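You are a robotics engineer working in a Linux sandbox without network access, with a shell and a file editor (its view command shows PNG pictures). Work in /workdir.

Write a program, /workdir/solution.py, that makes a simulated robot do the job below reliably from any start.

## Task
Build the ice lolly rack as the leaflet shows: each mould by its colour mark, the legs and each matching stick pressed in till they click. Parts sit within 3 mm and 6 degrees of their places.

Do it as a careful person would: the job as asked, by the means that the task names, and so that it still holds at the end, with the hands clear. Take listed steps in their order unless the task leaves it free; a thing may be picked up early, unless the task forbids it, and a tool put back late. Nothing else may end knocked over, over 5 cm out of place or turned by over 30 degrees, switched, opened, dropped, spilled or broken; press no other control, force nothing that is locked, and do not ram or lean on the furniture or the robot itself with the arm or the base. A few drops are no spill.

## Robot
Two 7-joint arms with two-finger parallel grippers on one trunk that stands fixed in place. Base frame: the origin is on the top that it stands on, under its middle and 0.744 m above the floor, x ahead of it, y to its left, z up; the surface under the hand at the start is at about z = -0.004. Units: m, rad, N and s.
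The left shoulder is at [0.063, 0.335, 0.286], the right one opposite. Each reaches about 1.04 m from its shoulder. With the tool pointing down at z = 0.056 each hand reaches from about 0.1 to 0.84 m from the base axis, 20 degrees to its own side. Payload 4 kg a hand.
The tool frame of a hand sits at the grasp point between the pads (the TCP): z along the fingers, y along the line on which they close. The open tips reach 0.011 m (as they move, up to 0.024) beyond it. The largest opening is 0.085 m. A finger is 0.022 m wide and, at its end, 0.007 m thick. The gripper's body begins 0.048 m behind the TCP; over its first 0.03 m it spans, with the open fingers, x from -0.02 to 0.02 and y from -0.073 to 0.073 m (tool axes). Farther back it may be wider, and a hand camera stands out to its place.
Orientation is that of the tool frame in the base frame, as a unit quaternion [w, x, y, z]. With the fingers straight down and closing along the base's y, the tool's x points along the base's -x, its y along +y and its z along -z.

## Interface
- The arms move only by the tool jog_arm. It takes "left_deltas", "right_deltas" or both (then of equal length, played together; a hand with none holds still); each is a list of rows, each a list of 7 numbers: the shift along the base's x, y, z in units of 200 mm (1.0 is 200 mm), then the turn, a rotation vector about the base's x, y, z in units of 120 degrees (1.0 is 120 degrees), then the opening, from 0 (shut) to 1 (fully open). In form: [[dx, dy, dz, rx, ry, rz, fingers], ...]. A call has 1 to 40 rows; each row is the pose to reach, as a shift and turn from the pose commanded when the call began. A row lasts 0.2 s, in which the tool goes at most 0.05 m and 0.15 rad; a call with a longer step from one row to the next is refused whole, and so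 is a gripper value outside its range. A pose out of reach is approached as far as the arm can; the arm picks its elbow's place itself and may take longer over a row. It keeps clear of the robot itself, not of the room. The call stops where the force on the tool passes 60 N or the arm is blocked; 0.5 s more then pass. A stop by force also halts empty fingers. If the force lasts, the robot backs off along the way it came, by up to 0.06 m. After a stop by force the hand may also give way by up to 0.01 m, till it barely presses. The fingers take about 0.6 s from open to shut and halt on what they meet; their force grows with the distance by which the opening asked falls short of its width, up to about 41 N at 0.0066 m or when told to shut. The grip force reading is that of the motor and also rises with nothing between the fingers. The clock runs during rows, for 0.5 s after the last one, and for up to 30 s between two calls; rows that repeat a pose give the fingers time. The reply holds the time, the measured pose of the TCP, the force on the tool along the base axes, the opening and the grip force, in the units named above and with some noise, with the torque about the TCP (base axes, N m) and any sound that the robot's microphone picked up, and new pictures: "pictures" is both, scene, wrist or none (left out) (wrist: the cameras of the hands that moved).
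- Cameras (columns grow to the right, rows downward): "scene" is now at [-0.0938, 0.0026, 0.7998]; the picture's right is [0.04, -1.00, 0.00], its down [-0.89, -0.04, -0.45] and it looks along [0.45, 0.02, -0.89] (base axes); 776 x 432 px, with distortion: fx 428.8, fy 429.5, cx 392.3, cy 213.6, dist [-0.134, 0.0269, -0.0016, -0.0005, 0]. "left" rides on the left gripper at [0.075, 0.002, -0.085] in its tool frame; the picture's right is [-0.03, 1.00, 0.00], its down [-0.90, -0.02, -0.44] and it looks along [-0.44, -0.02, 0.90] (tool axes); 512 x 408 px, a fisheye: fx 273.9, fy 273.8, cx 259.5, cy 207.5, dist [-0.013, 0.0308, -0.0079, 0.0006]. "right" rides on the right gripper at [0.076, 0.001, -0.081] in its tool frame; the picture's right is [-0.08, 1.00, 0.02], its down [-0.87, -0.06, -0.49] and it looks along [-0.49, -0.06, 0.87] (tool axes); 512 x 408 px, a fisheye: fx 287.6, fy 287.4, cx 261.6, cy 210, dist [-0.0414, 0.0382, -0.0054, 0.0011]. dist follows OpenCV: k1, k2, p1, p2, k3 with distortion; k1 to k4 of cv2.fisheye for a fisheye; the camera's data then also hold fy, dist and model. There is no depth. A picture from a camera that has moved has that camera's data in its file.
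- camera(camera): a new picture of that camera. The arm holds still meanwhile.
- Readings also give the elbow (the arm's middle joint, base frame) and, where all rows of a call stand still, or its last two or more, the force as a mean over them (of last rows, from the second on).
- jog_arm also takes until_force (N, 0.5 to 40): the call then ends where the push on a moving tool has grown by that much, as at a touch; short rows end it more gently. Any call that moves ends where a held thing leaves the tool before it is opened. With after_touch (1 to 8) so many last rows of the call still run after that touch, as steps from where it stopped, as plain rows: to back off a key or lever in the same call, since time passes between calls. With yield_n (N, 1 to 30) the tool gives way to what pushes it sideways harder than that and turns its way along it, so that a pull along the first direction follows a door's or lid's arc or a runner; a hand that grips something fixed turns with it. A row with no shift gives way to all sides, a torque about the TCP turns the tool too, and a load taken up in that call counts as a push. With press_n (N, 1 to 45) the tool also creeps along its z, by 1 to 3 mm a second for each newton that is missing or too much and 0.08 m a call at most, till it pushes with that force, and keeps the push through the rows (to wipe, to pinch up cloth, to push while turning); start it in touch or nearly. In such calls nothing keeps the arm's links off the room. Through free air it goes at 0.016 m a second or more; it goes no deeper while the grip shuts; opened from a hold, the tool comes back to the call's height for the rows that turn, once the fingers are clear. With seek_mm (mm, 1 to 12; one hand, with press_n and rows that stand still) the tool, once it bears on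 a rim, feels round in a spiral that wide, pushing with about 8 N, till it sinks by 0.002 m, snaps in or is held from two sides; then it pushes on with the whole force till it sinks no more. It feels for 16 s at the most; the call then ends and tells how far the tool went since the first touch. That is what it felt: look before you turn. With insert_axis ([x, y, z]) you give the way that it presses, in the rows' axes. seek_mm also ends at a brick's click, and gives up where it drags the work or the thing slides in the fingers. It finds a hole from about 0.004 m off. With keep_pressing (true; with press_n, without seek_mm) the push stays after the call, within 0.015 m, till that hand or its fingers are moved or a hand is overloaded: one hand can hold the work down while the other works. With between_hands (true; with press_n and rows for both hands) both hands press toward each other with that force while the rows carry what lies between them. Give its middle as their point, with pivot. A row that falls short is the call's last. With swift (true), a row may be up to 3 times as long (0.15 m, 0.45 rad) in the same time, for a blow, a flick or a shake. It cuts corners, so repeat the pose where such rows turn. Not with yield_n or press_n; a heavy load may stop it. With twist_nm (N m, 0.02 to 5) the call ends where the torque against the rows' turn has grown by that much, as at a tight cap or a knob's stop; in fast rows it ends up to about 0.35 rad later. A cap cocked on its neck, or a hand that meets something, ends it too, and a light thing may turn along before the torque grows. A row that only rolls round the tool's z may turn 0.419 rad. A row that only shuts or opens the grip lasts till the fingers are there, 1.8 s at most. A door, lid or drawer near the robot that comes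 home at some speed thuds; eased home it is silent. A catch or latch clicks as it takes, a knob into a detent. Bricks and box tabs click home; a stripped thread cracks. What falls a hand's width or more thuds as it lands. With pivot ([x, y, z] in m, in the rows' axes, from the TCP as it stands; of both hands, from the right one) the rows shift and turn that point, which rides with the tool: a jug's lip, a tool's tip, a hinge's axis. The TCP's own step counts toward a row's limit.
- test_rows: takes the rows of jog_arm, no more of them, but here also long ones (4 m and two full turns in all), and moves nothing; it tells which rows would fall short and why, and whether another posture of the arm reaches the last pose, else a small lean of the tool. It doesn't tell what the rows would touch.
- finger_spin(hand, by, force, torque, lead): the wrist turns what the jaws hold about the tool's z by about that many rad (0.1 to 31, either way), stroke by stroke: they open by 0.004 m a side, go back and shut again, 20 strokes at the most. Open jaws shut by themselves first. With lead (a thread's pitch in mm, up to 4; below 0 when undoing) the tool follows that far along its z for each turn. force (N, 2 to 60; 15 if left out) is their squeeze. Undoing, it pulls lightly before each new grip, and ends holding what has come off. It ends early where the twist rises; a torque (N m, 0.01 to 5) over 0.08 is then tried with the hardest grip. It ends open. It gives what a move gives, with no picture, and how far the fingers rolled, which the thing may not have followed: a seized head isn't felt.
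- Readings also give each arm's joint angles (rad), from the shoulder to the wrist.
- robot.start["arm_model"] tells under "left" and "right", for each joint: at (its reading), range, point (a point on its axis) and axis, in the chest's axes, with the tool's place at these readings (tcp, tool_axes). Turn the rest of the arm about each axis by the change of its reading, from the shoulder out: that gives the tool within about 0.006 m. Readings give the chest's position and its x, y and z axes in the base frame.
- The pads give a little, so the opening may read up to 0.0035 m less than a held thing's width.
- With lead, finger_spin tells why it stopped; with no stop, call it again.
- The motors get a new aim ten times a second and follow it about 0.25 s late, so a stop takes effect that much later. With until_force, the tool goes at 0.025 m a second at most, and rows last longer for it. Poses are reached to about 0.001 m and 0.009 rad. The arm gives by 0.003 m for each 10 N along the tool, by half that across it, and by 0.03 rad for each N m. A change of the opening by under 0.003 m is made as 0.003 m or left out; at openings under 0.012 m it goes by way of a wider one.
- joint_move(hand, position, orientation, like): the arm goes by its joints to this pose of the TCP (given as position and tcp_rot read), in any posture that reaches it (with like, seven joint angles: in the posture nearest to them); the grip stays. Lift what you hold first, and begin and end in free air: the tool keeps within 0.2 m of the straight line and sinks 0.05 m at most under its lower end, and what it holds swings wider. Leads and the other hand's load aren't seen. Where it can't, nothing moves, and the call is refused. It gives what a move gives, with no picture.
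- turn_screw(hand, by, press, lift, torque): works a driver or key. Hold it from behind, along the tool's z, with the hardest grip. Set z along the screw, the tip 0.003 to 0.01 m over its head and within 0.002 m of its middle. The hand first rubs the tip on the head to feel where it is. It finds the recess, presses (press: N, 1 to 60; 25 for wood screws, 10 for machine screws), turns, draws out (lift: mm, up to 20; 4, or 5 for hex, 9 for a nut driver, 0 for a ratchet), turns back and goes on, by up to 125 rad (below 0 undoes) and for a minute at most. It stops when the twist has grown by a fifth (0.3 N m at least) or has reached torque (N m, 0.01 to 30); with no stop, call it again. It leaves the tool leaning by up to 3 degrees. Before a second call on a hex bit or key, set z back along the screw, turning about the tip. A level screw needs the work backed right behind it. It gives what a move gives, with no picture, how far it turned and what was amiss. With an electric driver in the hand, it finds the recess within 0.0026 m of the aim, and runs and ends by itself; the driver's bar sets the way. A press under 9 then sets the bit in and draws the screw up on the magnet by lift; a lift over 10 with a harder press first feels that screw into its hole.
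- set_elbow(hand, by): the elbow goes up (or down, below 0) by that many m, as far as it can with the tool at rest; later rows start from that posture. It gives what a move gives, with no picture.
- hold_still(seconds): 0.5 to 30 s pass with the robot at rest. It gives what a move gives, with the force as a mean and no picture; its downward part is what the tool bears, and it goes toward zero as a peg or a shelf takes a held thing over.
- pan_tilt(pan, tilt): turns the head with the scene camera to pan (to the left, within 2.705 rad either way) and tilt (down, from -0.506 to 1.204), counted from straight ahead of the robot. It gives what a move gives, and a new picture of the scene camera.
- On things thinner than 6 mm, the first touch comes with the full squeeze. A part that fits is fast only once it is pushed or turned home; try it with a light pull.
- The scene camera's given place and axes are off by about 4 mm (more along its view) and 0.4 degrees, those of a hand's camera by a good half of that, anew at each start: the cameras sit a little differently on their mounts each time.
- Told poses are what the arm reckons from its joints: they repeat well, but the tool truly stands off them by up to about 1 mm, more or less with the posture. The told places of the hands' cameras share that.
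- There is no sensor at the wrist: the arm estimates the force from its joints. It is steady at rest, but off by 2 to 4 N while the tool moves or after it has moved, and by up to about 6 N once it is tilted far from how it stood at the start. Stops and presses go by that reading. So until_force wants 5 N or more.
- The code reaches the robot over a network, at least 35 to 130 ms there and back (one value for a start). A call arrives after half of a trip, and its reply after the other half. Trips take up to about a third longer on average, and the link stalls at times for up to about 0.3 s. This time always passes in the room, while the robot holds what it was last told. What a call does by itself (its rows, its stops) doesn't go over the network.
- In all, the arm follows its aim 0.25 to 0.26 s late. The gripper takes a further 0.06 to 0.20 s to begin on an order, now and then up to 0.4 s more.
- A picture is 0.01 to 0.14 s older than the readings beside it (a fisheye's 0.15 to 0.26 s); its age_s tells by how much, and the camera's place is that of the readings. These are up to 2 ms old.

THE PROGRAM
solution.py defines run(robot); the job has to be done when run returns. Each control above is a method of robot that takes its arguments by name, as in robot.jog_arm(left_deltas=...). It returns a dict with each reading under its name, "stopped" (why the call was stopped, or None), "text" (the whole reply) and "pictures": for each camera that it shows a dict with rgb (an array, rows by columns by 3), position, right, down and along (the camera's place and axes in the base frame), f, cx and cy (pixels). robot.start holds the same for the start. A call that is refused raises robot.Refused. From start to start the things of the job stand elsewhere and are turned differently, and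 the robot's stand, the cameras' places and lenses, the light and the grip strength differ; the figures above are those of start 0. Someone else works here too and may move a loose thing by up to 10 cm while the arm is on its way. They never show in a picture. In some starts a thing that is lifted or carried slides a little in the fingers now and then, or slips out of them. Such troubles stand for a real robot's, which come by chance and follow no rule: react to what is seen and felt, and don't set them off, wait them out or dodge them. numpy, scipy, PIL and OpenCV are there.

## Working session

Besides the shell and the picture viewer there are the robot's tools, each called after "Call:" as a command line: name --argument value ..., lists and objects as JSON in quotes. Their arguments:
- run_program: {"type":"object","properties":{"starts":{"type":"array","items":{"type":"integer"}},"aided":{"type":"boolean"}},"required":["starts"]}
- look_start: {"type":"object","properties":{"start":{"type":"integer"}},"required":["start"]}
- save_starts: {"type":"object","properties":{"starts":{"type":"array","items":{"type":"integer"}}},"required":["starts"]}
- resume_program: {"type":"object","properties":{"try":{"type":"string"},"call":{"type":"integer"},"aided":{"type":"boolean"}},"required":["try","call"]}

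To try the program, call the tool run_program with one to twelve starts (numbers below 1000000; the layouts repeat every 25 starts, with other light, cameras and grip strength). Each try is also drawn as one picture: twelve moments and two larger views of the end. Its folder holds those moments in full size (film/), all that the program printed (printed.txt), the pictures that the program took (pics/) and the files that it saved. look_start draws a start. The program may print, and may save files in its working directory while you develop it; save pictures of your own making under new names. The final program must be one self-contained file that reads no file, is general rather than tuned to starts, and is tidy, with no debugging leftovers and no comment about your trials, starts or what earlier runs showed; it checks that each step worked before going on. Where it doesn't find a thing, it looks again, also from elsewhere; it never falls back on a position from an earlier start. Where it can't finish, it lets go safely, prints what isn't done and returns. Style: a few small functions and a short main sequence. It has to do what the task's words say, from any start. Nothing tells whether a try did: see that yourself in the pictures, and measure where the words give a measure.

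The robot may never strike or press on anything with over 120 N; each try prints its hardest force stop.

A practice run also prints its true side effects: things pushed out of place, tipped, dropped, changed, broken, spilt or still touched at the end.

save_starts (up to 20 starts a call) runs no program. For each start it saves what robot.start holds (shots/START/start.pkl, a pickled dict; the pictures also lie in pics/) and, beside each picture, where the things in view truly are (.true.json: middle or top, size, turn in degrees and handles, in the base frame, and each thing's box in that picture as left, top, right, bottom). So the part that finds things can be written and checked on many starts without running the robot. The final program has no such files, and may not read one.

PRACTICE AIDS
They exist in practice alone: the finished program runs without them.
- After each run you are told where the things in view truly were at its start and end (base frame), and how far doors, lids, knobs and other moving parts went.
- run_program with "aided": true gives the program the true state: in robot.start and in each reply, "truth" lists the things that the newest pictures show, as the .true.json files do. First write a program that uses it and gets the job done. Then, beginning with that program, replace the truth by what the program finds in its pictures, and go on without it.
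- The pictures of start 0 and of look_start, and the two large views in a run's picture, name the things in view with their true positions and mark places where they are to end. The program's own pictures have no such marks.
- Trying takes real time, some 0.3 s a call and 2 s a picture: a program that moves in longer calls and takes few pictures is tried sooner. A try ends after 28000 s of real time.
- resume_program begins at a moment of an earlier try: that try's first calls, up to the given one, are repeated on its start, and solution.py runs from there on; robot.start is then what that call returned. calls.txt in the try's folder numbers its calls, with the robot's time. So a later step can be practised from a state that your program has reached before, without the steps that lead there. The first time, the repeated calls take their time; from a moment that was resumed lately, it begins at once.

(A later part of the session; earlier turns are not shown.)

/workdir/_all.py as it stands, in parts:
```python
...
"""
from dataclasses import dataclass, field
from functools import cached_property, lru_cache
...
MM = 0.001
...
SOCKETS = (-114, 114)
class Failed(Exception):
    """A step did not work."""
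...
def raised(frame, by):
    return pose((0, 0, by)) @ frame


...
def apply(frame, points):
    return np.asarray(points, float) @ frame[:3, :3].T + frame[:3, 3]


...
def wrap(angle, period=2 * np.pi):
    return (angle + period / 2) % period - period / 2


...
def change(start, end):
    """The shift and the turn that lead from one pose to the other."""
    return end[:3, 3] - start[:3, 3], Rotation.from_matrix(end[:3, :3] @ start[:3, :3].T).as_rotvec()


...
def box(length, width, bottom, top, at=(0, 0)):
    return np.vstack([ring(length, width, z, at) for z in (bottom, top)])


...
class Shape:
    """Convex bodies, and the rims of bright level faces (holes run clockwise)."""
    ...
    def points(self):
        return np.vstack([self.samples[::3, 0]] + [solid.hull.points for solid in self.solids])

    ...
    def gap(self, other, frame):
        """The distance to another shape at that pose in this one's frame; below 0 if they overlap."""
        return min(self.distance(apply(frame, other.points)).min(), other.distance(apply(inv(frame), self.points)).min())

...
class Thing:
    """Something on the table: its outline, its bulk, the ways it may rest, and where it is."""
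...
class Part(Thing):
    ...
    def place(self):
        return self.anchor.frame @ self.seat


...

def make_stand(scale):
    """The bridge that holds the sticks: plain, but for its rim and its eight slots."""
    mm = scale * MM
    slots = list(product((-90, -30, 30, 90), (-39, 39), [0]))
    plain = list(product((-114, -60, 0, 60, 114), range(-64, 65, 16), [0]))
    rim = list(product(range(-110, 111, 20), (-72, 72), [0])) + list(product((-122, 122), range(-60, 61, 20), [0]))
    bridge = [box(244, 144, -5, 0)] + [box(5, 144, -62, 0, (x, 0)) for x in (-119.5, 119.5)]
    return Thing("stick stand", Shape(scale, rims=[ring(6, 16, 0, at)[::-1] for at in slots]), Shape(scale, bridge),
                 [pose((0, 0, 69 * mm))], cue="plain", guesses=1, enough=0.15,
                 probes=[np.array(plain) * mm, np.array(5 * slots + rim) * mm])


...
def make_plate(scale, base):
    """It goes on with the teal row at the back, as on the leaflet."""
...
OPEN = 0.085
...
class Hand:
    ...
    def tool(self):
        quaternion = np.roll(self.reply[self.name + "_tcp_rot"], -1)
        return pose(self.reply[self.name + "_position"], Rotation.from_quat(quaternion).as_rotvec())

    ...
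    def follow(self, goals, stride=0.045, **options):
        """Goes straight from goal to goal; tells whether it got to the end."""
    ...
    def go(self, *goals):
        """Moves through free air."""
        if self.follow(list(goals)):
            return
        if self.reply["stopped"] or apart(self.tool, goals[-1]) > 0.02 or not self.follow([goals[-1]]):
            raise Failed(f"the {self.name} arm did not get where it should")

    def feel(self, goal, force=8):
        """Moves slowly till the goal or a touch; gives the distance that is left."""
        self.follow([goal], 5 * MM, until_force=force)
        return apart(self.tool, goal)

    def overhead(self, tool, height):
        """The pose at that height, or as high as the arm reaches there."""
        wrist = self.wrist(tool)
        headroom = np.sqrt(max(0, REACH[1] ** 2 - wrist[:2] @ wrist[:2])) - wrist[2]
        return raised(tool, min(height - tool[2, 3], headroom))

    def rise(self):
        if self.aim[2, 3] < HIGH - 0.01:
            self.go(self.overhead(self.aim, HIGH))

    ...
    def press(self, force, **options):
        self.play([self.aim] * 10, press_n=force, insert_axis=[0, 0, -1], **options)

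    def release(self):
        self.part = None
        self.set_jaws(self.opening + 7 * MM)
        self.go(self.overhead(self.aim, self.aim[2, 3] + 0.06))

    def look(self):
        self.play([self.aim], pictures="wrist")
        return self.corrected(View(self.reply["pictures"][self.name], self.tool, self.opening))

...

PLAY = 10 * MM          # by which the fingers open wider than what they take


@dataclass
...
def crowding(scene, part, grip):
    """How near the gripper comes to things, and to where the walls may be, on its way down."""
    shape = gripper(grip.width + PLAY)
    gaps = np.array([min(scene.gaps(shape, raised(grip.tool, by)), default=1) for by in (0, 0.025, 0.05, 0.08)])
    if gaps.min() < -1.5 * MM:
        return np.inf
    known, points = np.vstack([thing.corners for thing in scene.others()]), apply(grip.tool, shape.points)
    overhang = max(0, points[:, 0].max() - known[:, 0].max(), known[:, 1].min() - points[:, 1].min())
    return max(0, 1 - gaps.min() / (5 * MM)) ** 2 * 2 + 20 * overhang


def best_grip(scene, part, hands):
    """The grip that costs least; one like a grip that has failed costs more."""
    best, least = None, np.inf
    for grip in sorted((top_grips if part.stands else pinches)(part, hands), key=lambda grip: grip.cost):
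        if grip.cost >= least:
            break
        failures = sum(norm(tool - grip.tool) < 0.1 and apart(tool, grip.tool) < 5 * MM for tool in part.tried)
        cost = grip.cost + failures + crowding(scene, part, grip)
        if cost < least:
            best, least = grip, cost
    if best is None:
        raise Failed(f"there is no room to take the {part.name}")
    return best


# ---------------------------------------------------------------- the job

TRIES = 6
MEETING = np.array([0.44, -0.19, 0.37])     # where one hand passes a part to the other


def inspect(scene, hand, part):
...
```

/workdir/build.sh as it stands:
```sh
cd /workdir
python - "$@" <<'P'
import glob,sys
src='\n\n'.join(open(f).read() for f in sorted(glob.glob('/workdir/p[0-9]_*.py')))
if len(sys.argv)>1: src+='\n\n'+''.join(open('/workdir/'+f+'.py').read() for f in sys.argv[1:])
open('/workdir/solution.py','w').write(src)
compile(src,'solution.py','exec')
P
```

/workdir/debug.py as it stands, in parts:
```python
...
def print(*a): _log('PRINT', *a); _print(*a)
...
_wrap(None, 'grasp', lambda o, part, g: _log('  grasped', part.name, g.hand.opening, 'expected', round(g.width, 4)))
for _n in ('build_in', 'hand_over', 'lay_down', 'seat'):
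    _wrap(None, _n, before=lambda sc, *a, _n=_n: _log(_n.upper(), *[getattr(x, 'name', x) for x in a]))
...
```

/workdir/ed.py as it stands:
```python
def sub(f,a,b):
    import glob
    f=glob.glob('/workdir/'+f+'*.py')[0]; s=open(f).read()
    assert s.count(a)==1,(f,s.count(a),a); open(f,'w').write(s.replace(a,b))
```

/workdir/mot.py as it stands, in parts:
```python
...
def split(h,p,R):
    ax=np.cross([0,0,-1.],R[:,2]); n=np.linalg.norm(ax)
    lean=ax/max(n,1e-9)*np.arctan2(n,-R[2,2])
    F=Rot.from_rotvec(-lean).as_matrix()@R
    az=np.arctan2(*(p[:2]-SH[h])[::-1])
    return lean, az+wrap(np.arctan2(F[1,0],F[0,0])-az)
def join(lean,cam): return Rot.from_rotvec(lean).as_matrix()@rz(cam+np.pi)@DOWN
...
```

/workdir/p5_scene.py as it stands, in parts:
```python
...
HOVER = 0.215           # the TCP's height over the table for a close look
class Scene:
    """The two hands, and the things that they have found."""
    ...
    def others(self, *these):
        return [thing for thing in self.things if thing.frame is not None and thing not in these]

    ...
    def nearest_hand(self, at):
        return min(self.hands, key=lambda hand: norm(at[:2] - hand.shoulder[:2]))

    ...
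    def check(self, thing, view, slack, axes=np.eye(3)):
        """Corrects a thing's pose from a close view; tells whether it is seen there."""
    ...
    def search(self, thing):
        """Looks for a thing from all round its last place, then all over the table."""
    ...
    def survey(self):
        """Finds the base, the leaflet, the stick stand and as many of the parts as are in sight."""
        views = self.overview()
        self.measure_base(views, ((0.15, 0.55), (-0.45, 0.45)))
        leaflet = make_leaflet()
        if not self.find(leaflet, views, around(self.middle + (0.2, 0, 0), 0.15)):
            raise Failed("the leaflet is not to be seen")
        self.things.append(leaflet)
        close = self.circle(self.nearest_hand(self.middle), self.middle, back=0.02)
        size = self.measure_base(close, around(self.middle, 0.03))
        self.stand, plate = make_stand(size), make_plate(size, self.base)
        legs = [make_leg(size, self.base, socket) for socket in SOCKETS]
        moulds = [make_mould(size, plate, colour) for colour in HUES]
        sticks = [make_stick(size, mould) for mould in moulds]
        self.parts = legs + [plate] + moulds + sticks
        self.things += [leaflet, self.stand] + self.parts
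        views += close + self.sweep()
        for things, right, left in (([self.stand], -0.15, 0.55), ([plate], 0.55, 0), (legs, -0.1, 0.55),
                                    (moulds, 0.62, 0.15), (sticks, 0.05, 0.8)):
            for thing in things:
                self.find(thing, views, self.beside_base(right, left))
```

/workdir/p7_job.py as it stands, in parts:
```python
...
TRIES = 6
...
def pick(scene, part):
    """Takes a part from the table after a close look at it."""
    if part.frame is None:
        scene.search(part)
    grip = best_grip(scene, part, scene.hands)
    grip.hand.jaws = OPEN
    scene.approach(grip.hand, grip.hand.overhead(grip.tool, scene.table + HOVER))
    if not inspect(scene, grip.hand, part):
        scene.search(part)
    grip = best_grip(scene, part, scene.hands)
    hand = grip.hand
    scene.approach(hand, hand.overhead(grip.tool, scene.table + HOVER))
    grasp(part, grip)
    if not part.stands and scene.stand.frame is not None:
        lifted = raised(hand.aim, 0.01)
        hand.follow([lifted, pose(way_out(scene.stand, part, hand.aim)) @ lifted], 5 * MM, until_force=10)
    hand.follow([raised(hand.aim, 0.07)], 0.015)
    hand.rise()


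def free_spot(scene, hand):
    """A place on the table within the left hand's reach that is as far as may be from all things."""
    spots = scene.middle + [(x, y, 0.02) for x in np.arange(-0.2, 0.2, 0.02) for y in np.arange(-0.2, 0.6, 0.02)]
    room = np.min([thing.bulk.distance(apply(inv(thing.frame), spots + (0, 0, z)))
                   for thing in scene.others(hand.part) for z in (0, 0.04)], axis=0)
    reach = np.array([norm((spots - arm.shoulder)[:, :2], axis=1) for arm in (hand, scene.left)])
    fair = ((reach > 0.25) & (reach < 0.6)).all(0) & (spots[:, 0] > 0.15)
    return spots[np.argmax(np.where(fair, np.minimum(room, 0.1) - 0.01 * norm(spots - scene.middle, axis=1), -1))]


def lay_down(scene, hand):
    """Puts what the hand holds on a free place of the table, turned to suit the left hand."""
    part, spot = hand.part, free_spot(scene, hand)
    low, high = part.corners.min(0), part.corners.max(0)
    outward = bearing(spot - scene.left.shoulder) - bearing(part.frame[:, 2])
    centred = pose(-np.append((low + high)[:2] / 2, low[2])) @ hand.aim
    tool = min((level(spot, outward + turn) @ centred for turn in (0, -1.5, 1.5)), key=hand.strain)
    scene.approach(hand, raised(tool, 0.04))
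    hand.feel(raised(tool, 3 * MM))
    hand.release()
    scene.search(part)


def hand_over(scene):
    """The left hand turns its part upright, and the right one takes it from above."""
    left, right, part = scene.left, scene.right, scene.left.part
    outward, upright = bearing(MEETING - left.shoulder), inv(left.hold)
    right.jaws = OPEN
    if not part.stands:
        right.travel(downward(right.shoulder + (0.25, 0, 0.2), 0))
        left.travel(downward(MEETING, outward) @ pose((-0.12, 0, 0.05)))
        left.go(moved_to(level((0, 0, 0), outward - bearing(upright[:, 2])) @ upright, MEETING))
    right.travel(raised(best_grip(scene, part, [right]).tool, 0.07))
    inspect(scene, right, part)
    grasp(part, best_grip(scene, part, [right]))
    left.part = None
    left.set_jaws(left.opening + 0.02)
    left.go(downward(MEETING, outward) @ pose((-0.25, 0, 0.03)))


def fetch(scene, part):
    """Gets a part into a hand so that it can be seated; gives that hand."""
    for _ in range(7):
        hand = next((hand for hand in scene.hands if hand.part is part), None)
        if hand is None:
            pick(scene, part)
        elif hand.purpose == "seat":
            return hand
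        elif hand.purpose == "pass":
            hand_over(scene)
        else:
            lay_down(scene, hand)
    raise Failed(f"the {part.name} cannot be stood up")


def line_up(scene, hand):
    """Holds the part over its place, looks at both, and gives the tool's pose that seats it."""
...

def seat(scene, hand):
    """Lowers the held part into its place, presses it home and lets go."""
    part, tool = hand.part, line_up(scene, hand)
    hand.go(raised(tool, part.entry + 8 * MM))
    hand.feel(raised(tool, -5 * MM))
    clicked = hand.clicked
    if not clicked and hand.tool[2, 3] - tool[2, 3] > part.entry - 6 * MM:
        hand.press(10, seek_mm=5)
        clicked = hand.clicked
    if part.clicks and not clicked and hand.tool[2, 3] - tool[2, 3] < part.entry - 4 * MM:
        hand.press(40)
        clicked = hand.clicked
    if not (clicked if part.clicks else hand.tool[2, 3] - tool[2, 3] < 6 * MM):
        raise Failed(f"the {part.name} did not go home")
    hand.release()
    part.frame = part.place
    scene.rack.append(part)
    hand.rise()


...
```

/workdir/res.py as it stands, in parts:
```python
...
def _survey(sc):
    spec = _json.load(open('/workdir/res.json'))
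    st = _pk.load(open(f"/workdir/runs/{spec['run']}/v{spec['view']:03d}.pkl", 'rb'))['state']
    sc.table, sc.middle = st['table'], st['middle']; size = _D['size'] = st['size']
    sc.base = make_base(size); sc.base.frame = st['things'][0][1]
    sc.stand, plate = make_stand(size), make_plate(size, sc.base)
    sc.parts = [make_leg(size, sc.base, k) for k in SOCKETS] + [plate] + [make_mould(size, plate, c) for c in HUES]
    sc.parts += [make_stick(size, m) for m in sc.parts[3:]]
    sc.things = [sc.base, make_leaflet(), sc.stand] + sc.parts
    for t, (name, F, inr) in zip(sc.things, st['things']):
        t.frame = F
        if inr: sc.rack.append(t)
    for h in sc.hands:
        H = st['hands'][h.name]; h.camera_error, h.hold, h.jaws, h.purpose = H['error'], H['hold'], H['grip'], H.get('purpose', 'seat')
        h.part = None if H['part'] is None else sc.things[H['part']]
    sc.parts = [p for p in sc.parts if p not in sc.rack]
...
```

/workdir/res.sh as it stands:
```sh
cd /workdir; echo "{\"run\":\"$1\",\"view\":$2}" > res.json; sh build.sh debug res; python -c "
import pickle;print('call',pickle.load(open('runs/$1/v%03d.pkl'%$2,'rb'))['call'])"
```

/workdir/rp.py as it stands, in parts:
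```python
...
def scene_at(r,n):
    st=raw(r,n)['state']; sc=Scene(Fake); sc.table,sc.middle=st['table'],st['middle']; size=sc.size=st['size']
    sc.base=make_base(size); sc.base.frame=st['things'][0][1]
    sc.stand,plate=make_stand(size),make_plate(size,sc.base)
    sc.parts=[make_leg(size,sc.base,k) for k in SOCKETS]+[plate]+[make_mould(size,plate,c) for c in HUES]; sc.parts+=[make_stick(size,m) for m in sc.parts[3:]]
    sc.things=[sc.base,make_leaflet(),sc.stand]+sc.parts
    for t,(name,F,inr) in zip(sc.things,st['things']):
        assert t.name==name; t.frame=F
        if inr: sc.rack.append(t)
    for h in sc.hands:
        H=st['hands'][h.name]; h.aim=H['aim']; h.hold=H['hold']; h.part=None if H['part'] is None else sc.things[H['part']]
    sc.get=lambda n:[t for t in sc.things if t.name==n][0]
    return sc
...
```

View /workdir/v/m.png

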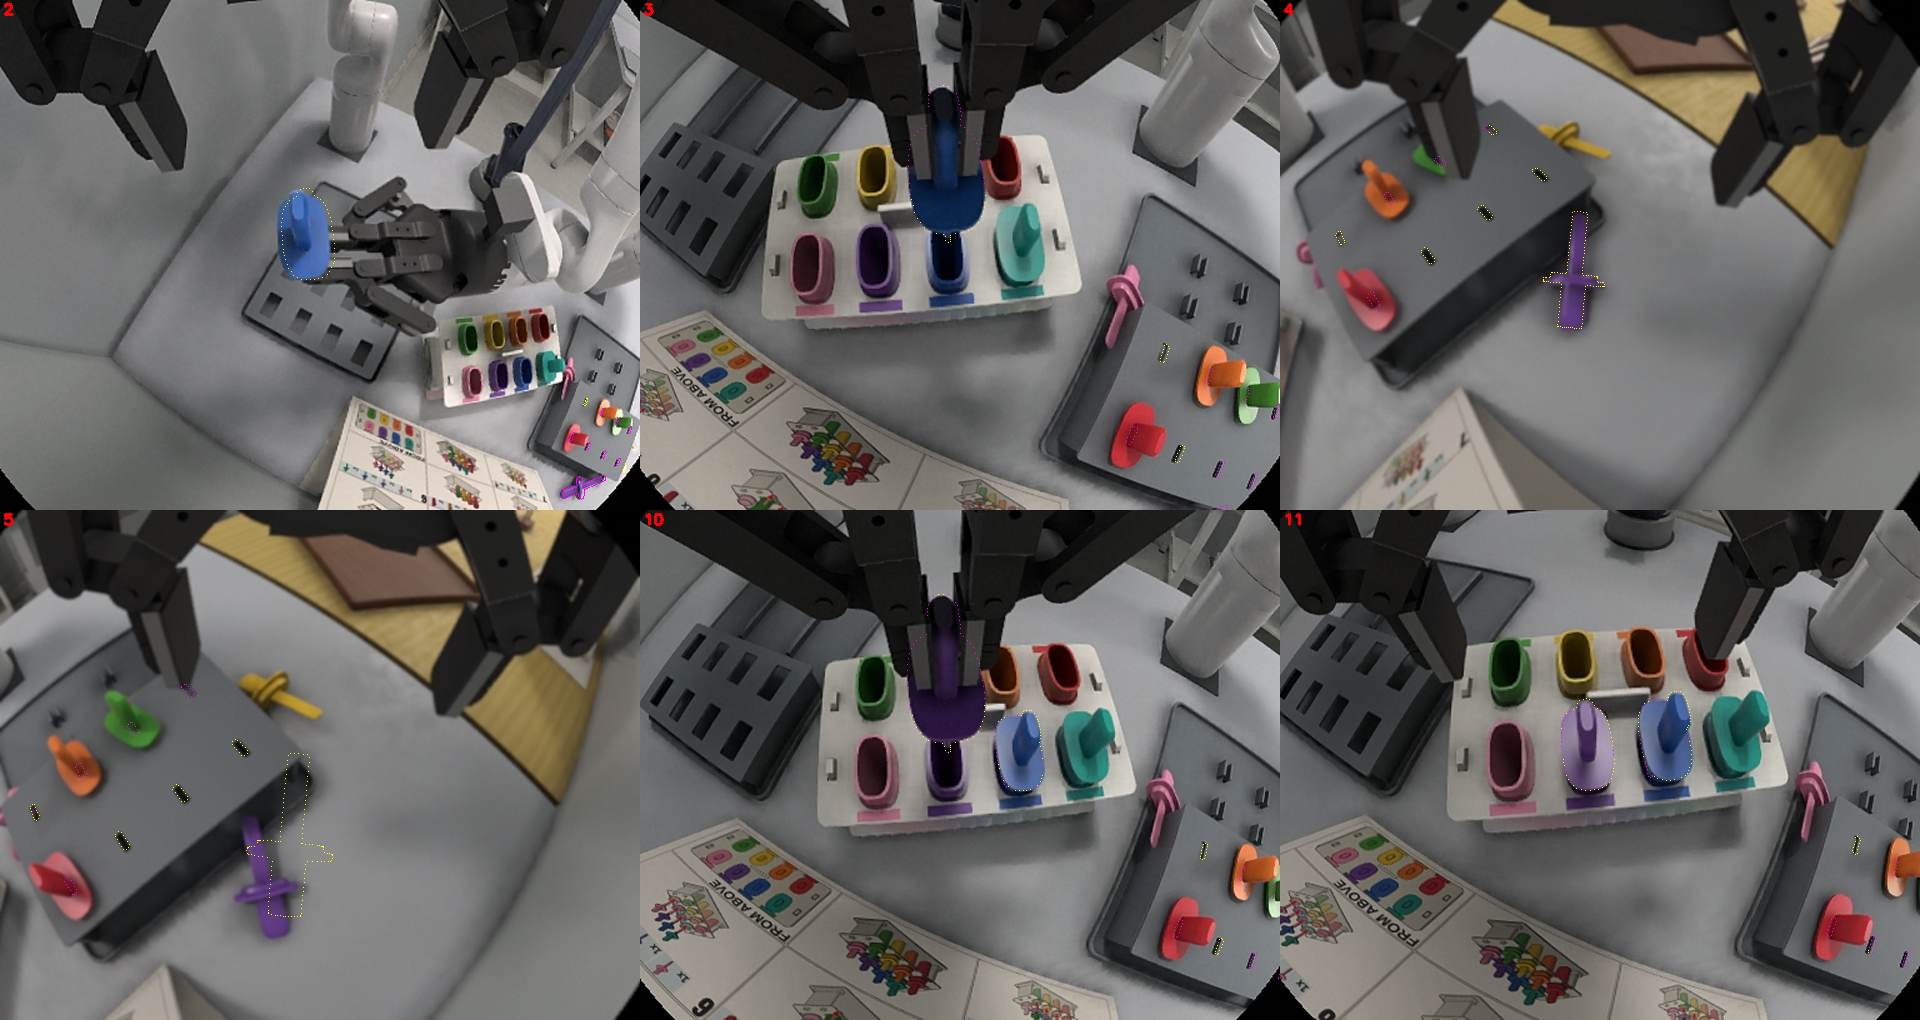

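```bash
cd /workdir && python - <<'E'
from ed import sub
sub('p6_','''    known, points = np.vstack([thing.corners for thing in scene.others()]), apply(grip.tool, shape.points)
    overhang = max(0, points[:, 0].max() - known[:, 0].max(), known[:, 1].min() - points[:, 1].min())
''','''    x, y, _ = apply(grip.tool, shape.points).T
    overhang = max(0, x.max() - scene.middle[0] - ROOM[0], scene.middle[1] - ROOM[1] - y.min())
''')
sub('p6_','''PLAY = 10 * MM          # by which the fingers open wider than what they take
''','''PLAY = 10 * MM          # by which the fingers open wider than what they take
ROOM = (0.32, 0.52)     # behind the base and to its right, before a wall may come
''')
sub('p6_','''    if best is None:
        raise Failed(f"there is no room to take the {part.name}")
    return best
''','''    return best


def chosen_grip(scene, part):
    grip = best_grip(scene, part)
    if grip is None:
        raise Failed(f"there is no room to take the {part.name}")
    return grip
''')
sub('p6_','''def best_grip(scene, part, hands):
    """The grip that costs least; one like a grip that has failed costs more."""
    best, least = None, np.inf
''','''def best_grip(scene, part):
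    """The grip of a free hand that costs least, if any; one like a grip that has failed costs more."""
    best, least, hands = None, np.inf, [hand for hand in scene.hands if not hand.part]
''')
sub('p3_','''def make_stand(''','''def make_site(scale, base):
    """The space that the finished rack takes."""
    shape = Shape(scale, [box(256, 148, -20, 85), box(190, 128, 85, 141)])
    return Thing("site", shape, shape, [], frame=base.frame)


def make_stand(''')
sub('p5_',"self.stand, plate = make_stand(size), make_plate(size, self.base)","self.stand, self.site, self.plate = make_stand(size), make_site(size, self.base), make_plate(size, self.base)")
s=open('p5_scene.py').read().replace("size, plate, c","size, self.plate, c").replace("[plate]","[self.plate]")
s=s.replace("return min(self.hands, key=lambda hand: norm(at[:2] - hand.shoulder[:2]))","return min(self.hands, key=lambda hand: bool(hand.part) + norm(at[:2] - hand.shoulder[:2]))")
open('p5_scene.py','w').write(s)
sub('res',"    sc.parts += [","    sc.plate, sc.site = plate, make_site(size, sc.base)\n    sc.parts += [")
sub('rp',"    sc.things=[","    sc.plate, sc.site = plate, make_site(size, sc.base)\n    sc.things=[")
s=open('p7_job.py').read()
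s=s.replace("best_grip(scene, part, scene.hands)","chosen_grip(scene, part)").replace("best_grip(scene, part, [right])","chosen_grip(scene, part)")
s=s.replace("for thing in scene.others(hand.part) for z","for thing in scene.others(hand.part) + [scene.site] for z")
s=s.replace("    hand.release()\n    scene.search(part)\n","    hand.release()\n    scene.search(part)\n")
a=s.index('def seat(')
s=s[:a]+'''def insert(hand, tool):
    """Lowers the held part, feels for the way in and presses it home; tells whether it sits."""
    part = hand.part
    hand.go(raised(tool, part.entry + 8 * MM))
    hand.feel(raised(tool, -5 * MM))
    if not hand.clicked and hand.tool[2, 3] - tool[2, 3] > part.entry - 6 * MM:
        hand.press(10, seek_mm=5)
    if not part.clicks:
        return hand.tool[2, 3] - tool[2, 3] < 6 * MM
    for force in (18, 30, 45):
        if not hand.clicked and hand.tool[2, 3] - tool[2, 3] < part.entry - 4 * MM:
            hand.press(force)
    clicked = hand.clicked
    hand.press(1)
    return clicked


def sits_well(scene, hand, part):
    """Looks whether a part that does not click stands square in its place."""
    hand.jaws = OPEN
    hand.go(hand.overhead(hand.aim, scene.table + HOVER))
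    view = hand.look()
    scene.check(part.anchor, view, (0.003, 0.003, 0, 0, 0, 0.03))
    seen = scene.check(part, view, (0.003, 0.003, 0, 0, 0, 0.1))
    shift, turn = change(part.place, part.frame)
    return seen and norm(shift) < 4 * MM and abs(wrap(turn[2], np.pi)) < np.radians(4.5)


def build_in(scene, part):
    hand = fetch(scene, part)
    if not insert(hand, line_up(scene, hand)):
        raise Failed(f"the {part.name} did not go home")
    hand.part, part.frame = None, part.place
    scene.rack.append(part)
    hand.release()
    if part.mouth and not sits_well(scene, hand, part):
        scene.rack.remove(part)
        raise Failed(f"the {part.name} does not sit well")


def hemmed_in(scene, part):
    """Whether the finished rack would leave no good way to take the part."""
    if part.frame is None or scene.site.bulk.gap(part.bulk, inv(scene.site.frame) @ part.frame) > 0.08:
        return False
    scene.things.append(scene.site)
    grip = best_grip(scene, part)
    tight = grip is None or grip.purpose == "carry" or crowding(scene, part, grip) > 1.5
    scene.things.remove(scene.site)
    return tight


def clear_site(scene):
    """Moves away what the rack would hem in, and holds the plate up if it lies over a leg's socket."""
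    for part in scene.parts:
        if part.pinches and (any(hand.part is part for hand in scene.hands) or hemmed_in(scene, part) and best_grip(scene, part)):
            lay_down(scene, holder(scene, part) or pick(scene, part))
    plate = scene.plate
    if plate.frame is not None and any(plate.bulk.gap(leg.bulk, inv(plate.frame) @ leg.place) < 8 * MM
                                       for leg in scene.parts[:len(SOCKETS)]):
        fetch(scene, plate)


def attempt(scene, step, *arguments, done=lambda: False):
    """Does a step, and does it again where it fails."""
    for remaining in reversed(range(TRIES)):
        try:
            for hand in scene.hands:
                hand.rise()
            return None if done() else step(scene, *arguments)
        except Failed as trouble:
            if not remaining:
                raise
            print(f"{trouble}; trying again")


def withdraw(scene):
    """Puts down what a hand still holds, and lifts both hands clear."""
    for hand in scene.hands:
        if hand.part:
            lay_down(scene, hand)
        hand.rise()


def run(robot):
    scene = Scene(robot)
    try:
        attempt(scene, Scene.survey)
        for part in scene.parts:
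            if scene.plate not in scene.rack:
                attempt(scene, clear_site)
            attempt(scene, build_in, part, done=lambda: part in scene.rack)
    except (Failed, robot.Refused) as trouble:
        missing = [part.name for part in scene.parts if part not in scene.rack]
        print(f"stopped, as {trouble}; not built in: {', '.join(missing) or 'any part'}")
    with suppress(Failed, robot.Refused):
        attempt(scene, withdraw)
'''
s=s.replace("        hand = next((hand for hand in scene.hands if hand.part is part), None)\n","        hand = holder(scene, part)\n")
s=s.replace("def fetch(",'''def holder(scene, part):
    return next((hand for hand in scene.hands if hand.part is part), None)


def fetch(''')
s=s.replace("    hand.follow([raised(hand.aim, 0.07)], 0.015)\n    hand.rise()\n","    hand.follow([raised(hand.aim, 0.07)], 0.015)\n    hand.rise()\n    return hand\n").replace("close look at it.","close look at it; gives the hand that has it.")
s=s.replace("any(hand.part is part for hand in scene.hands)","holder(scene, part)")
open('p7_job.py','w').write(s)
sub('p1_',"from dataclasses","from contextlib import suppress\nfrom dataclasses")
sub('debug',"'lay_down', 'seat')","'lay_down', 'line_up', 'clear_site')")
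E
cat > brief.py <<'E'
import sys,glob,re
for d in sorted(sum([glob.glob('/workdir/runs/'+a+'*') for a in sys.argv[1:]],[])):
    L=open(d+'/log.txt').read().split('\n'); print('==',d.split('/')[-1],L[-2][:60],'handovers',sum('HAND_OVER' in l for l in L),'laydowns',sum('LAY_DOWN' in l for l in L))
    cur=''
    for l in L:
        if 'BUILD_IN' in l: cur=l.split('BUILD_IN')[1]
        if any(k in l for k in ('PRINT','SHORT','ELBOW','Error','blocked','left the tool','thud','passed')): print('  ',cur,'|',re.sub(r', "(left|right) joints allow.*','',l)[:330])
E
sh build.sh debug
```

```text
(no output)
```

Call:
run_program --starts '[100,101,102,103,104,105]' --aided true

```text
start 100: the program ran to its end; ended at 145 s after 58 calls; force stops 0; side effects: none; picture: runs/017_start100/film.png
truly, at the start (base frame, m): rack plate middle [0.238, -0.272, 0.025], turned -77.0 degrees; red mould middle [0.574, -0.317, 0.05], turned -77.0 degrees; orange mould middle [0.43, -0.391, 0.055], turned -86.0 degrees; yellow mould middle [0.533, -0.517, 0.05], turned -34.0 degrees; green mould middle [0.423, -0.328, 0.055], turned 97.0 degrees; teal mould middle [0.463, -0.529, 0.05], turned -60.0 degrees; blue mould middle [0.587, -0.429, 0.05], turned -173.0 degrees; purple mould middle [0.415, -0.264, 0.055], turned 97.0 degrees; pink mould middle [0.498, -0.254, 0.055], turned 85.0 degrees; rack leg middle [0.25, 0.257, 0.054], turned 26.0 degrees; rack leg middle [0.244, 0.188, 0.054], turned 96.0 degrees; red stick middle [0.365, 0.201, 0.066], turned -66.0 degrees; orange stick middle [0.467, 0.065, 0.011], turned -29.0 degrees; yellow stick middle [0.458, 0.343, 0.022], turned -168.0 degrees; green stick middle [0.448, 0.211, 0.066], turned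 -78.0 degrees; teal stick middle [0.358, 0.264, 0.066], turned 97.0 degrees
truly, at the end (base frame, m): rack plate middle [0.238, -0.272, 0.025], turned -77.0 degrees; red mould middle [0.574, -0.317, 0.05], turned -77.0 degrees; orange mould middle [0.43, -0.391, 0.055], turned -86.0 degrees; yellow mould middle [0.533, -0.517, 0.05], turned -34.0 degrees; green mould middle [0.423, -0.328, 0.055], turned 97.0 degrees; teal mould middle [0.463, -0.529, 0.05], turned -60.0 degrees; blue mould middle [0.587, -0.429, 0.05], turned -173.0 degrees; purple mould middle [0.415, -0.264, 0.055], turned 97.0 degrees; pink mould middle [0.498, -0.254, 0.055], turned 85.0 degrees; rack leg middle [0.25, 0.257, 0.054], turned 26.0 degrees; rack leg middle [0.244, 0.188, 0.054], turned 96.0 degrees; red stick middle [0.365, 0.201, 0.066], turned -66.0 degrees; orange stick middle [0.467, 0.065, 0.011], turned -29.0 degrees; yellow stick middle [0.458, 0.343, 0.022], turned -168.0 degrees; green stick middle [0.448, 0.211, 0.066], turned -78.0 degrees; teal stick middle [0.358, 0.264, 0.066], turned 97.0 degrees
~~~~^^^^^^^^^^^^^^^^^^^
  File "solution.py", line 1150, in attempt
    return None if done() else step(scene, *arguments)
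                               ~~~~^^^^^^^^^^^^^^^^^^^
  File "solution.py", line 1220, in new
    t = _time.time(); out = old(*a, **k); _D['dt'] = _time.time() - t
                            ~~~^^^^^^^^^
  File "solution.py", line 1136, in clear_site
    if part.pinches and (holder(scene, part) or hemmed_in(scene, part) and best_grip(scene, part)):
       ^^^^^^^^^^^^
ValueError: The truth value of an array with more than one element is ambiguous. Use a.any() or a.all()

start 101: the program ran to its end; ended at 151 s after 58 calls; force stops 0; side effects: none; picture: runs/017_start101/film.png
truly, at the start (base frame, m): rack plate middle [0.174, -0.115, 0.021], turned -103.0 degrees; red mould middle [0.384, -0.215, 0.05], turned -97.0 degrees; orange mould middle [0.456, -0.103, 0.05], turned -90.0 degrees; yellow mould middle [0.444, -0.347, 0.045], turned -114.0 degrees; green mould middle [0.456, -0.159, 0.05], turned 103.0 degrees; teal mould middle [0.354, -0.345, 0.045], turned -129.0 degrees; blue mould middle [0.383, -0.103, 0.05], turned 89.0 degrees; purple mould middle [0.456, -0.215, 0.05], turned -90.0 degrees; pink mould middle [0.383, -0.159, 0.05], turned 90.0 degrees; rack leg middle [0.256, 0.489, 0.049], turned 88.0 degrees; rack leg middle [0.257, 0.416, 0.049], turned -176.0 degrees; red stick middle [0.432, 0.339, 0.059], turned 92.0 degrees; orange stick middle [0.363, 0.399, 0.059], turned -88.0 degrees; yellow stick middle [0.403, 0.584, 0.016], turned -175.0 degrees; green stick middle [0.366, 0.455, 0.059], turned 106.0 degrees; teal stick middle [0.435, 0.395, 0.059], turned -90.0 degrees
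truly, at the end (base frame, m): rack plate middle [0.174, -0.115, 0.021], turned -103.0 degrees; red mould middle [0.384, -0.215, 0.05], turned -97.0 degrees; orange mould middle [0.456, -0.103, 0.05], turned -90.0 degrees; yellow mould middle [0.444, -0.347, 0.045], turned -114.0 degrees; green mould middle [0.456, -0.159, 0.05], turned 103.0 degrees; teal mould middle [0.354, -0.345, 0.045], turned -129.0 degrees; blue mould middle [0.383, -0.103, 0.05], turned 89.0 degrees; purple mould middle [0.456, -0.215, 0.05], turned -90.0 degrees; pink mould middle [0.383, -0.159, 0.05], turned 90.0 degrees; rack leg middle [0.256, 0.489, 0.049], turned 88.0 degrees; rack leg middle [0.257, 0.416, 0.049], turned -176.0 degrees; red stick middle [0.432, 0.339, 0.059], turned 92.0 degrees; orange stick middle [0.363, 0.399, 0.059], turned -88.0 degrees; yellow stick middle [0.403, 0.584, 0.016], turned -175.0 degrees; green stick middle [0.366, 0.455, 0.059], turned 106.0 degrees; teal stick middle [0.435, 0.395, 0.059], turned -90.0 degrees
~~~~^^^^^^^^^^^^^^^^^^^
  File "solution.py", line 1150, in attempt
    return None if done() else step(scene, *arguments)
                               ~~~~^^^^^^^^^^^^^^^^^^^
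  File "solution.py", line 1220, in new
    t = _time.time(); out = old(*a, **k); _D['dt'] = _time.time() - t
                            ~~~^^^^^^^^^
  File "solution.py", line 1136, in clear_site
    if part.pinches and (holder(scene, part) or hemmed_in(scene, part) and best_grip(scene, part)):
       ^^^^^^^^^^^^
ValueError: The truth value of an array with more than one element is ambiguous. Use a.any() or a.all()

start 102: the program ran to its end; ended at 147 s after 56 calls; force stops 0; side effects: none; picture: runs/017_start102/film.png
truly, at the start (base frame, m): rack plate middle [0.233, -0.516, 0.019], turned -114.0 degrees; red mould middle [0.405, -0.468, 0.043], turned 89.0 degrees; orange mould middle [0.474, -0.408, 0.043], turned 89.0 degrees; yellow mould middle [0.493, -0.589, 0.038], turned 22.0 degrees; green mould middle [0.409, -0.524, 0.043], turned 83.0 degrees; teal mould middle [0.398, -0.357, 0.043], turned 94.0 degrees; blue mould middle [0.567, -0.441, 0.038], turned 73.0 degrees; purple mould middle [0.47, -0.352, 0.043], turned -86.0 degrees; pink mould middle [0.402, -0.413, 0.043], turned -82.0 degrees; rack leg middle [0.298, 0.194, 0.043], turned 91.0 degrees; rack leg middle [0.309, 0.124, 0.043], turned -178.0 degrees; red stick middle [0.475, 0.075, 0.052], turned -108.0 degrees; orange stick middle [0.402, 0.13, 0.052], turned -101.0 degrees; yellow stick middle [0.433, 0.327, 0.009], turned -21.0 degrees; green stick middle [0.403, 0.074, 0.052], turned -85.0 degrees; teal stick middle [0.402, 0.185, 0.052], turned -83.0 degrees
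truly, at the end (base frame, m): rack plate middle [0.233, -0.516, 0.019], turned -114.0 degrees; red mould middle [0.405, -0.468, 0.043], turned 89.0 degrees; orange mould middle [0.474, -0.408, 0.043], turned 89.0 degrees; yellow mould middle [0.493, -0.589, 0.038], turned 22.0 degrees; green mould middle [0.409, -0.524, 0.043], turned 83.0 degrees; teal mould middle [0.398, -0.357, 0.043], turned 94.0 degrees; blue mould middle [0.567, -0.441, 0.038], turned 73.0 degrees; purple mould middle [0.47, -0.352, 0.043], turned -86.0 degrees; pink mould middle [0.402, -0.413, 0.043], turned -82.0 degrees; rack leg middle [0.298, 0.194, 0.043], turned 91.0 degrees; rack leg middle [0.309, 0.124, 0.043], turned -178.0 degrees; red stick middle [0.475, 0.075, 0.052], turned -108.0 degrees; orange stick middle [0.402, 0.13, 0.052], turned -101.0 degrees; yellow stick middle [0.433, 0.327, 0.009], turned -21.0 degrees; green stick middle [0.403, 0.074, 0.052], turned -85.0 degrees; teal stick middle [0.402, 0.185, 0.052], turned -83.0 degrees
~~~~^^^^^^^^^^^^^^^^^^^
  File "solution.py", line 1150, in attempt
    return None if done() else step(scene, *arguments)
                               ~~~~^^^^^^^^^^^^^^^^^^^
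  File "solution.py", line 1220, in new
    t = _time.time(); out = old(*a, **k); _D['dt'] = _time.time() - t
                            ~~~^^^^^^^^^
  File "solution.py", line 1136, in clear_site
    if part.pinches and (holder(scene, part) or hemmed_in(scene, part) and best_grip(scene, part)):
       ^^^^^^^^^^^^
ValueError: The truth value of an array with more than one element is ambiguous. Use a.any() or a.all()

start 103: the program ran to its end; ended at 146 s after 57 calls; force stops 0; side effects: none; picture: runs/017_start103/film.png
truly, at the start (base frame, m): rack plate middle [0.188, -0.076, 0.024], turned -74.0 degrees; red mould middle [0.37, -0.145, 0.05], turned -86.0 degrees; orange mould middle [0.376, -0.086, 0.05], turned 94.0 degrees; yellow mould middle [0.448, -0.344, 0.045], turned 23.0 degrees; green mould middle [0.448, -0.153, 0.05], turned 96.0 degrees; teal mould middle [0.354, -0.325, 0.045], turned -95.0 degrees; blue mould middle [0.453, -0.093, 0.05], turned 85.0 degrees; purple mould middle [0.365, -0.205, 0.05], turned -83.0 degrees; pink mould middle [0.442, -0.212, 0.05], turned 75.0 degrees; rack leg middle [0.329, 0.462, 0.05], turned 92.0 degrees; rack leg middle [0.311, 0.397, 0.05], turned -94.0 degrees; red stick middle [0.423, 0.399, 0.06], turned -82.0 degrees; orange stick middle [0.452, 0.297, 0.06], turned -66.0 degrees; yellow stick middle [0.481, 0.597, 0.014], turned 136.0 degrees; green stick middle [0.427, 0.458, 0.06], turned -100.0 degrees; teal stick middle [0.5, 0.394, 0.06], turned -76.0 degrees
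truly, at the end (base frame, m): rack plate middle [0.188, -0.076, 0.024], turned -74.0 degrees; red mould middle [0.37, -0.145, 0.05], turned -86.0 degrees; orange mould middle [0.376, -0.086, 0.05], turned 94.0 degrees; yellow mould middle [0.448, -0.344, 0.045], turned 23.0 degrees; green mould middle [0.448, -0.153, 0.05], turned 96.0 degrees; teal mould middle [0.354, -0.325, 0.045], turned -95.0 degrees; blue mould middle [0.453, -0.093, 0.05], turned 85.0 degrees; purple mould middle [0.365, -0.205, 0.05], turned -83.0 degrees; pink mould middle [0.442, -0.212, 0.05], turned 75.0 degrees; rack leg middle [0.329, 0.462, 0.05], turned 92.0 degrees; rack leg middle [0.311, 0.397, 0.05], turned -94.0 degrees; red stick middle [0.423, 0.399, 0.06], turned -82.0 degrees; orange stick middle [0.452, 0.297, 0.06], turned -66.0 degrees; yellow stick middle [0.481, 0.597, 0.014], turned 136.0 degrees; green stick middle [0.427, 0.458, 0.06], turned -100.0 degrees; teal stick middle [0.5, 0.394, 0.06], turned -76.0 degrees
~~~~^^^^^^^^^^^^^^^^^^^
  File "solution.py", line 1150, in attempt
    return None if done() else step(scene, *arguments)
                               ~~~~^^^^^^^^^^^^^^^^^^^
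  File "solution.py", line 1220, in new
    t = _time.time(); out = old(*a, **k); _D['dt'] = _time.time() - t
                            ~~~^^^^^^^^^
  File "solution.py", line 1136, in clear_site
    if part.pinches and (holder(scene, part) or hemmed_in(scene, part) and best_grip(scene, part)):
       ^^^^^^^^^^^^
ValueError: The truth value of an array with more than one element is ambiguous. Use a.any() or a.all()

start 104: the program ran to its end; ended at 144 s after 53 calls; force stops 0; side effects: none; picture: runs/017_start104/film.png
truly, at the start (base frame, m): rack plate middle [0.292, -0.517, 0.024], turned 37.0 degrees; red mould middle [0.303, -0.25, 0.049], turned 169.0 degrees; orange mould middle [0.359, -0.333, 0.049], turned -177.0 degrees; yellow mould middle [0.483, -0.51, 0.044], turned -20.0 degrees; green mould middle [0.237, -0.326, 0.049], turned 176.0 degrees; teal mould middle [0.242, -0.247, 0.049], turned 4.0 degrees; blue mould middle [0.491, -0.397, 0.044], turned -169.0 degrees; purple mould middle [0.298, -0.329, 0.049], turned 176.0 degrees; pink mould middle [0.335, -0.445, 0.049], turned -159.0 degrees; rack leg middle [0.269, 0.293, 0.049], turned 83.0 degrees; rack leg middle [0.269, 0.22, 0.049], turned 5.0 degrees; red stick middle [0.454, 0.29, 0.059], turned -110.0 degrees; orange stick middle [0.445, 0.063, 0.012], turned 7.0 degrees; yellow stick middle [0.458, 0.35, 0.059], turned 103.0 degrees; green stick middle [0.375, 0.295, 0.059], turned -74.0 degrees; teal stick middle [0.451, 0.229, 0.059], turned 106.0 degrees
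truly, at the end (base frame, m): rack plate middle [0.292, -0.517, 0.024], turned 37.0 degrees; red mould middle [0.303, -0.25, 0.049], turned 169.0 degrees; orange mould middle [0.359, -0.333, 0.049], turned -177.0 degrees; yellow mould middle [0.483, -0.51, 0.044], turned -20.0 degrees; green mould middle [0.237, -0.326, 0.049], turned 176.0 degrees; teal mould middle [0.242, -0.247, 0.049], turned 4.0 degrees; blue mould middle [0.491, -0.397, 0.044], turned -169.0 degrees; purple mould middle [0.298, -0.329, 0.049], turned 176.0 degrees; pink mould middle [0.335, -0.445, 0.049], turned -159.0 degrees; rack leg middle [0.269, 0.293, 0.049], turned 83.0 degrees; rack leg middle [0.269, 0.22, 0.049], turned 5.0 degrees; red stick middle [0.454, 0.29, 0.059], turned -110.0 degrees; orange stick middle [0.445, 0.063, 0.012], turned 7.0 degrees; yellow stick middle [0.458, 0.35, 0.059], turned 103.0 degrees; green stick middle [0.375, 0.295, 0.059], turned -74.0 degrees; teal stick middle [0.451, 0.229, 0.059], turned 106.0 degrees
~~~~^^^^^^^^^^^^^^^^^^^
  File "solution.py", line 1150, in attempt
    return None if done() else step(scene, *arguments)
                               ~~~~^^^^^^^^^^^^^^^^^^^
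  File "solution.py", line 1220, in new
    t = _time.time(); out = old(*a, **k); _D['dt'] = _time.time() - t
                            ~~~^^^^^^^^^
  File "solution.py", line 1136, in clear_site
    if part.pinches and (holder(scene, part) or hemmed_in(scene, part) and best_grip(scene, part)):
       ^^^^^^^^^^^^
ValueError: The truth value of an array with more than one element is ambiguous. Use a.any() or a.all()

start 105: the program ran to its end; ended at 152 s after 60 calls; force stops 0; side effects: none; picture: runs/017_start105/film.png
truly, at the start (base frame, m): rack plate middle [0.192, -0.499, 0.023], turned -90.0 degrees; red mould middle [0.375, -0.578, 0.05], turned -108.0 degrees; orange mould middle [0.459, -0.586, 0.05], turned -95.0 degrees; yellow mould middle [0.381, -0.514, 0.05], turned -95.0 degrees; green mould middle [0.393, -0.386, 0.05], turned -86.0 degrees; teal mould middle [0.471, -0.458, 0.05], turned 85.0 degrees; blue mould middle [0.465, -0.522, 0.05], turned -106.0 degrees; purple mould middle [0.387, -0.45, 0.05], turned 85.0 degrees; pink mould middle [0.481, -0.211, 0.045], turned -42.0 degrees; rack leg middle [0.305, 0.17, 0.05], turned -159.0 degrees; rack leg middle [0.295, 0.106, 0.05], turned 87.0 degrees; red stick middle [0.419, 0.174, 0.061], turned 78.0 degrees; orange stick middle [0.467, -0.043, 0.01], turned -161.0 degrees; yellow stick middle [0.506, 0.234, 0.061], turned 87.0 degrees; green stick middle [0.415, 0.11, 0.061], turned 68.0 degrees; teal stick middle [0.499, 0.105, 0.061], turned 103.0 degrees
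truly, at the end (base frame, m): rack plate middle [0.192, -0.499, 0.023], turned -90.0 degrees; red mould middle [0.375, -0.578, 0.05], turned -108.0 degrees; orange mould middle [0.459, -0.586, 0.05], turned -95.0 degrees; yellow mould middle [0.381, -0.514, 0.05], turned -95.0 degrees; green mould middle [0.393, -0.386, 0.05], turned -86.0 degrees; teal mould middle [0.471, -0.458, 0.05], turned 85.0 degrees; blue mould middle [0.465, -0.522, 0.05], turned -106.0 degrees; purple mould middle [0.387, -0.45, 0.05], turned 85.0 degrees; pink mould middle [0.481, -0.211, 0.045], turned -42.0 degrees; rack leg middle [0.305, 0.17, 0.05], turned -159.0 degrees; rack leg middle [0.295, 0.106, 0.05], turned 87.0 degrees; red stick middle [0.419, 0.174, 0.061], turned 78.0 degrees; orange stick middle [0.467, -0.043, 0.01], turned -161.0 degrees; yellow stick middle [0.506, 0.234, 0.061], turned 87.0 degrees; green stick middle [0.415, 0.11, 0.061], turned 68.0 degrees; teal stick middle [0.499, 0.105, 0.061], turned 103.0 degrees
~~~~^^^^^^^^^^^^^^^^^^^
  File "solution.py", line 1150, in attempt
    return None if done() else step(scene, *arguments)
                               ~~~~^^^^^^^^^^^^^^^^^^^
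  File "solution.py", line 1220, in new
    t = _time.time(); out = old(*a, **k); _D['dt'] = _time.time() - t
                            ~~~^^^^^^^^^
  File "solution.py", line 1136, in clear_site
    if part.pinches and (holder(scene, part) or hemmed_in(scene, part) and best_grip(scene, part)):
       ^^^^^^^^^^^^
ValueError: The truth value of an array with more than one element is ambiguous. Use a.any() or a.all()
```

```bash
cd /workdir; python brief.py 017 | cut -c1-300
```

```text
== 017_start100 [58 145] END handovers 0 laydowns 0
    | ValueError: The truth value of an array with more than one element is ambiguous. Use a.any() or a.all()
== 017_start101 [58 151] END handovers 0 laydowns 0
    | ValueError: The truth value of an array with more than one element is ambiguous. Use a.any() or a.all()
== 017_start102 [56 147] END handovers 0 laydowns 0
    | ValueError: The truth value of an array with more than one element is ambiguous. Use a.any() or a.all()
== 017_start103 [57 146] END handovers 0 laydowns 0
    | ValueError: The truth value of an array with more than one element is ambiguous. Use a.any() or a.all()
== 017_start104 [53 144] END handovers 0 laydowns 0
    | ValueError: The truth value of an array with more than one element is ambiguous. Use a.any() or a.all()
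== 017_start105 [60 152] END handovers 0 laydowns 0
    | ValueError: The truth value of an array with more than one element is ambiguous. Use a.any() or a.all()
```

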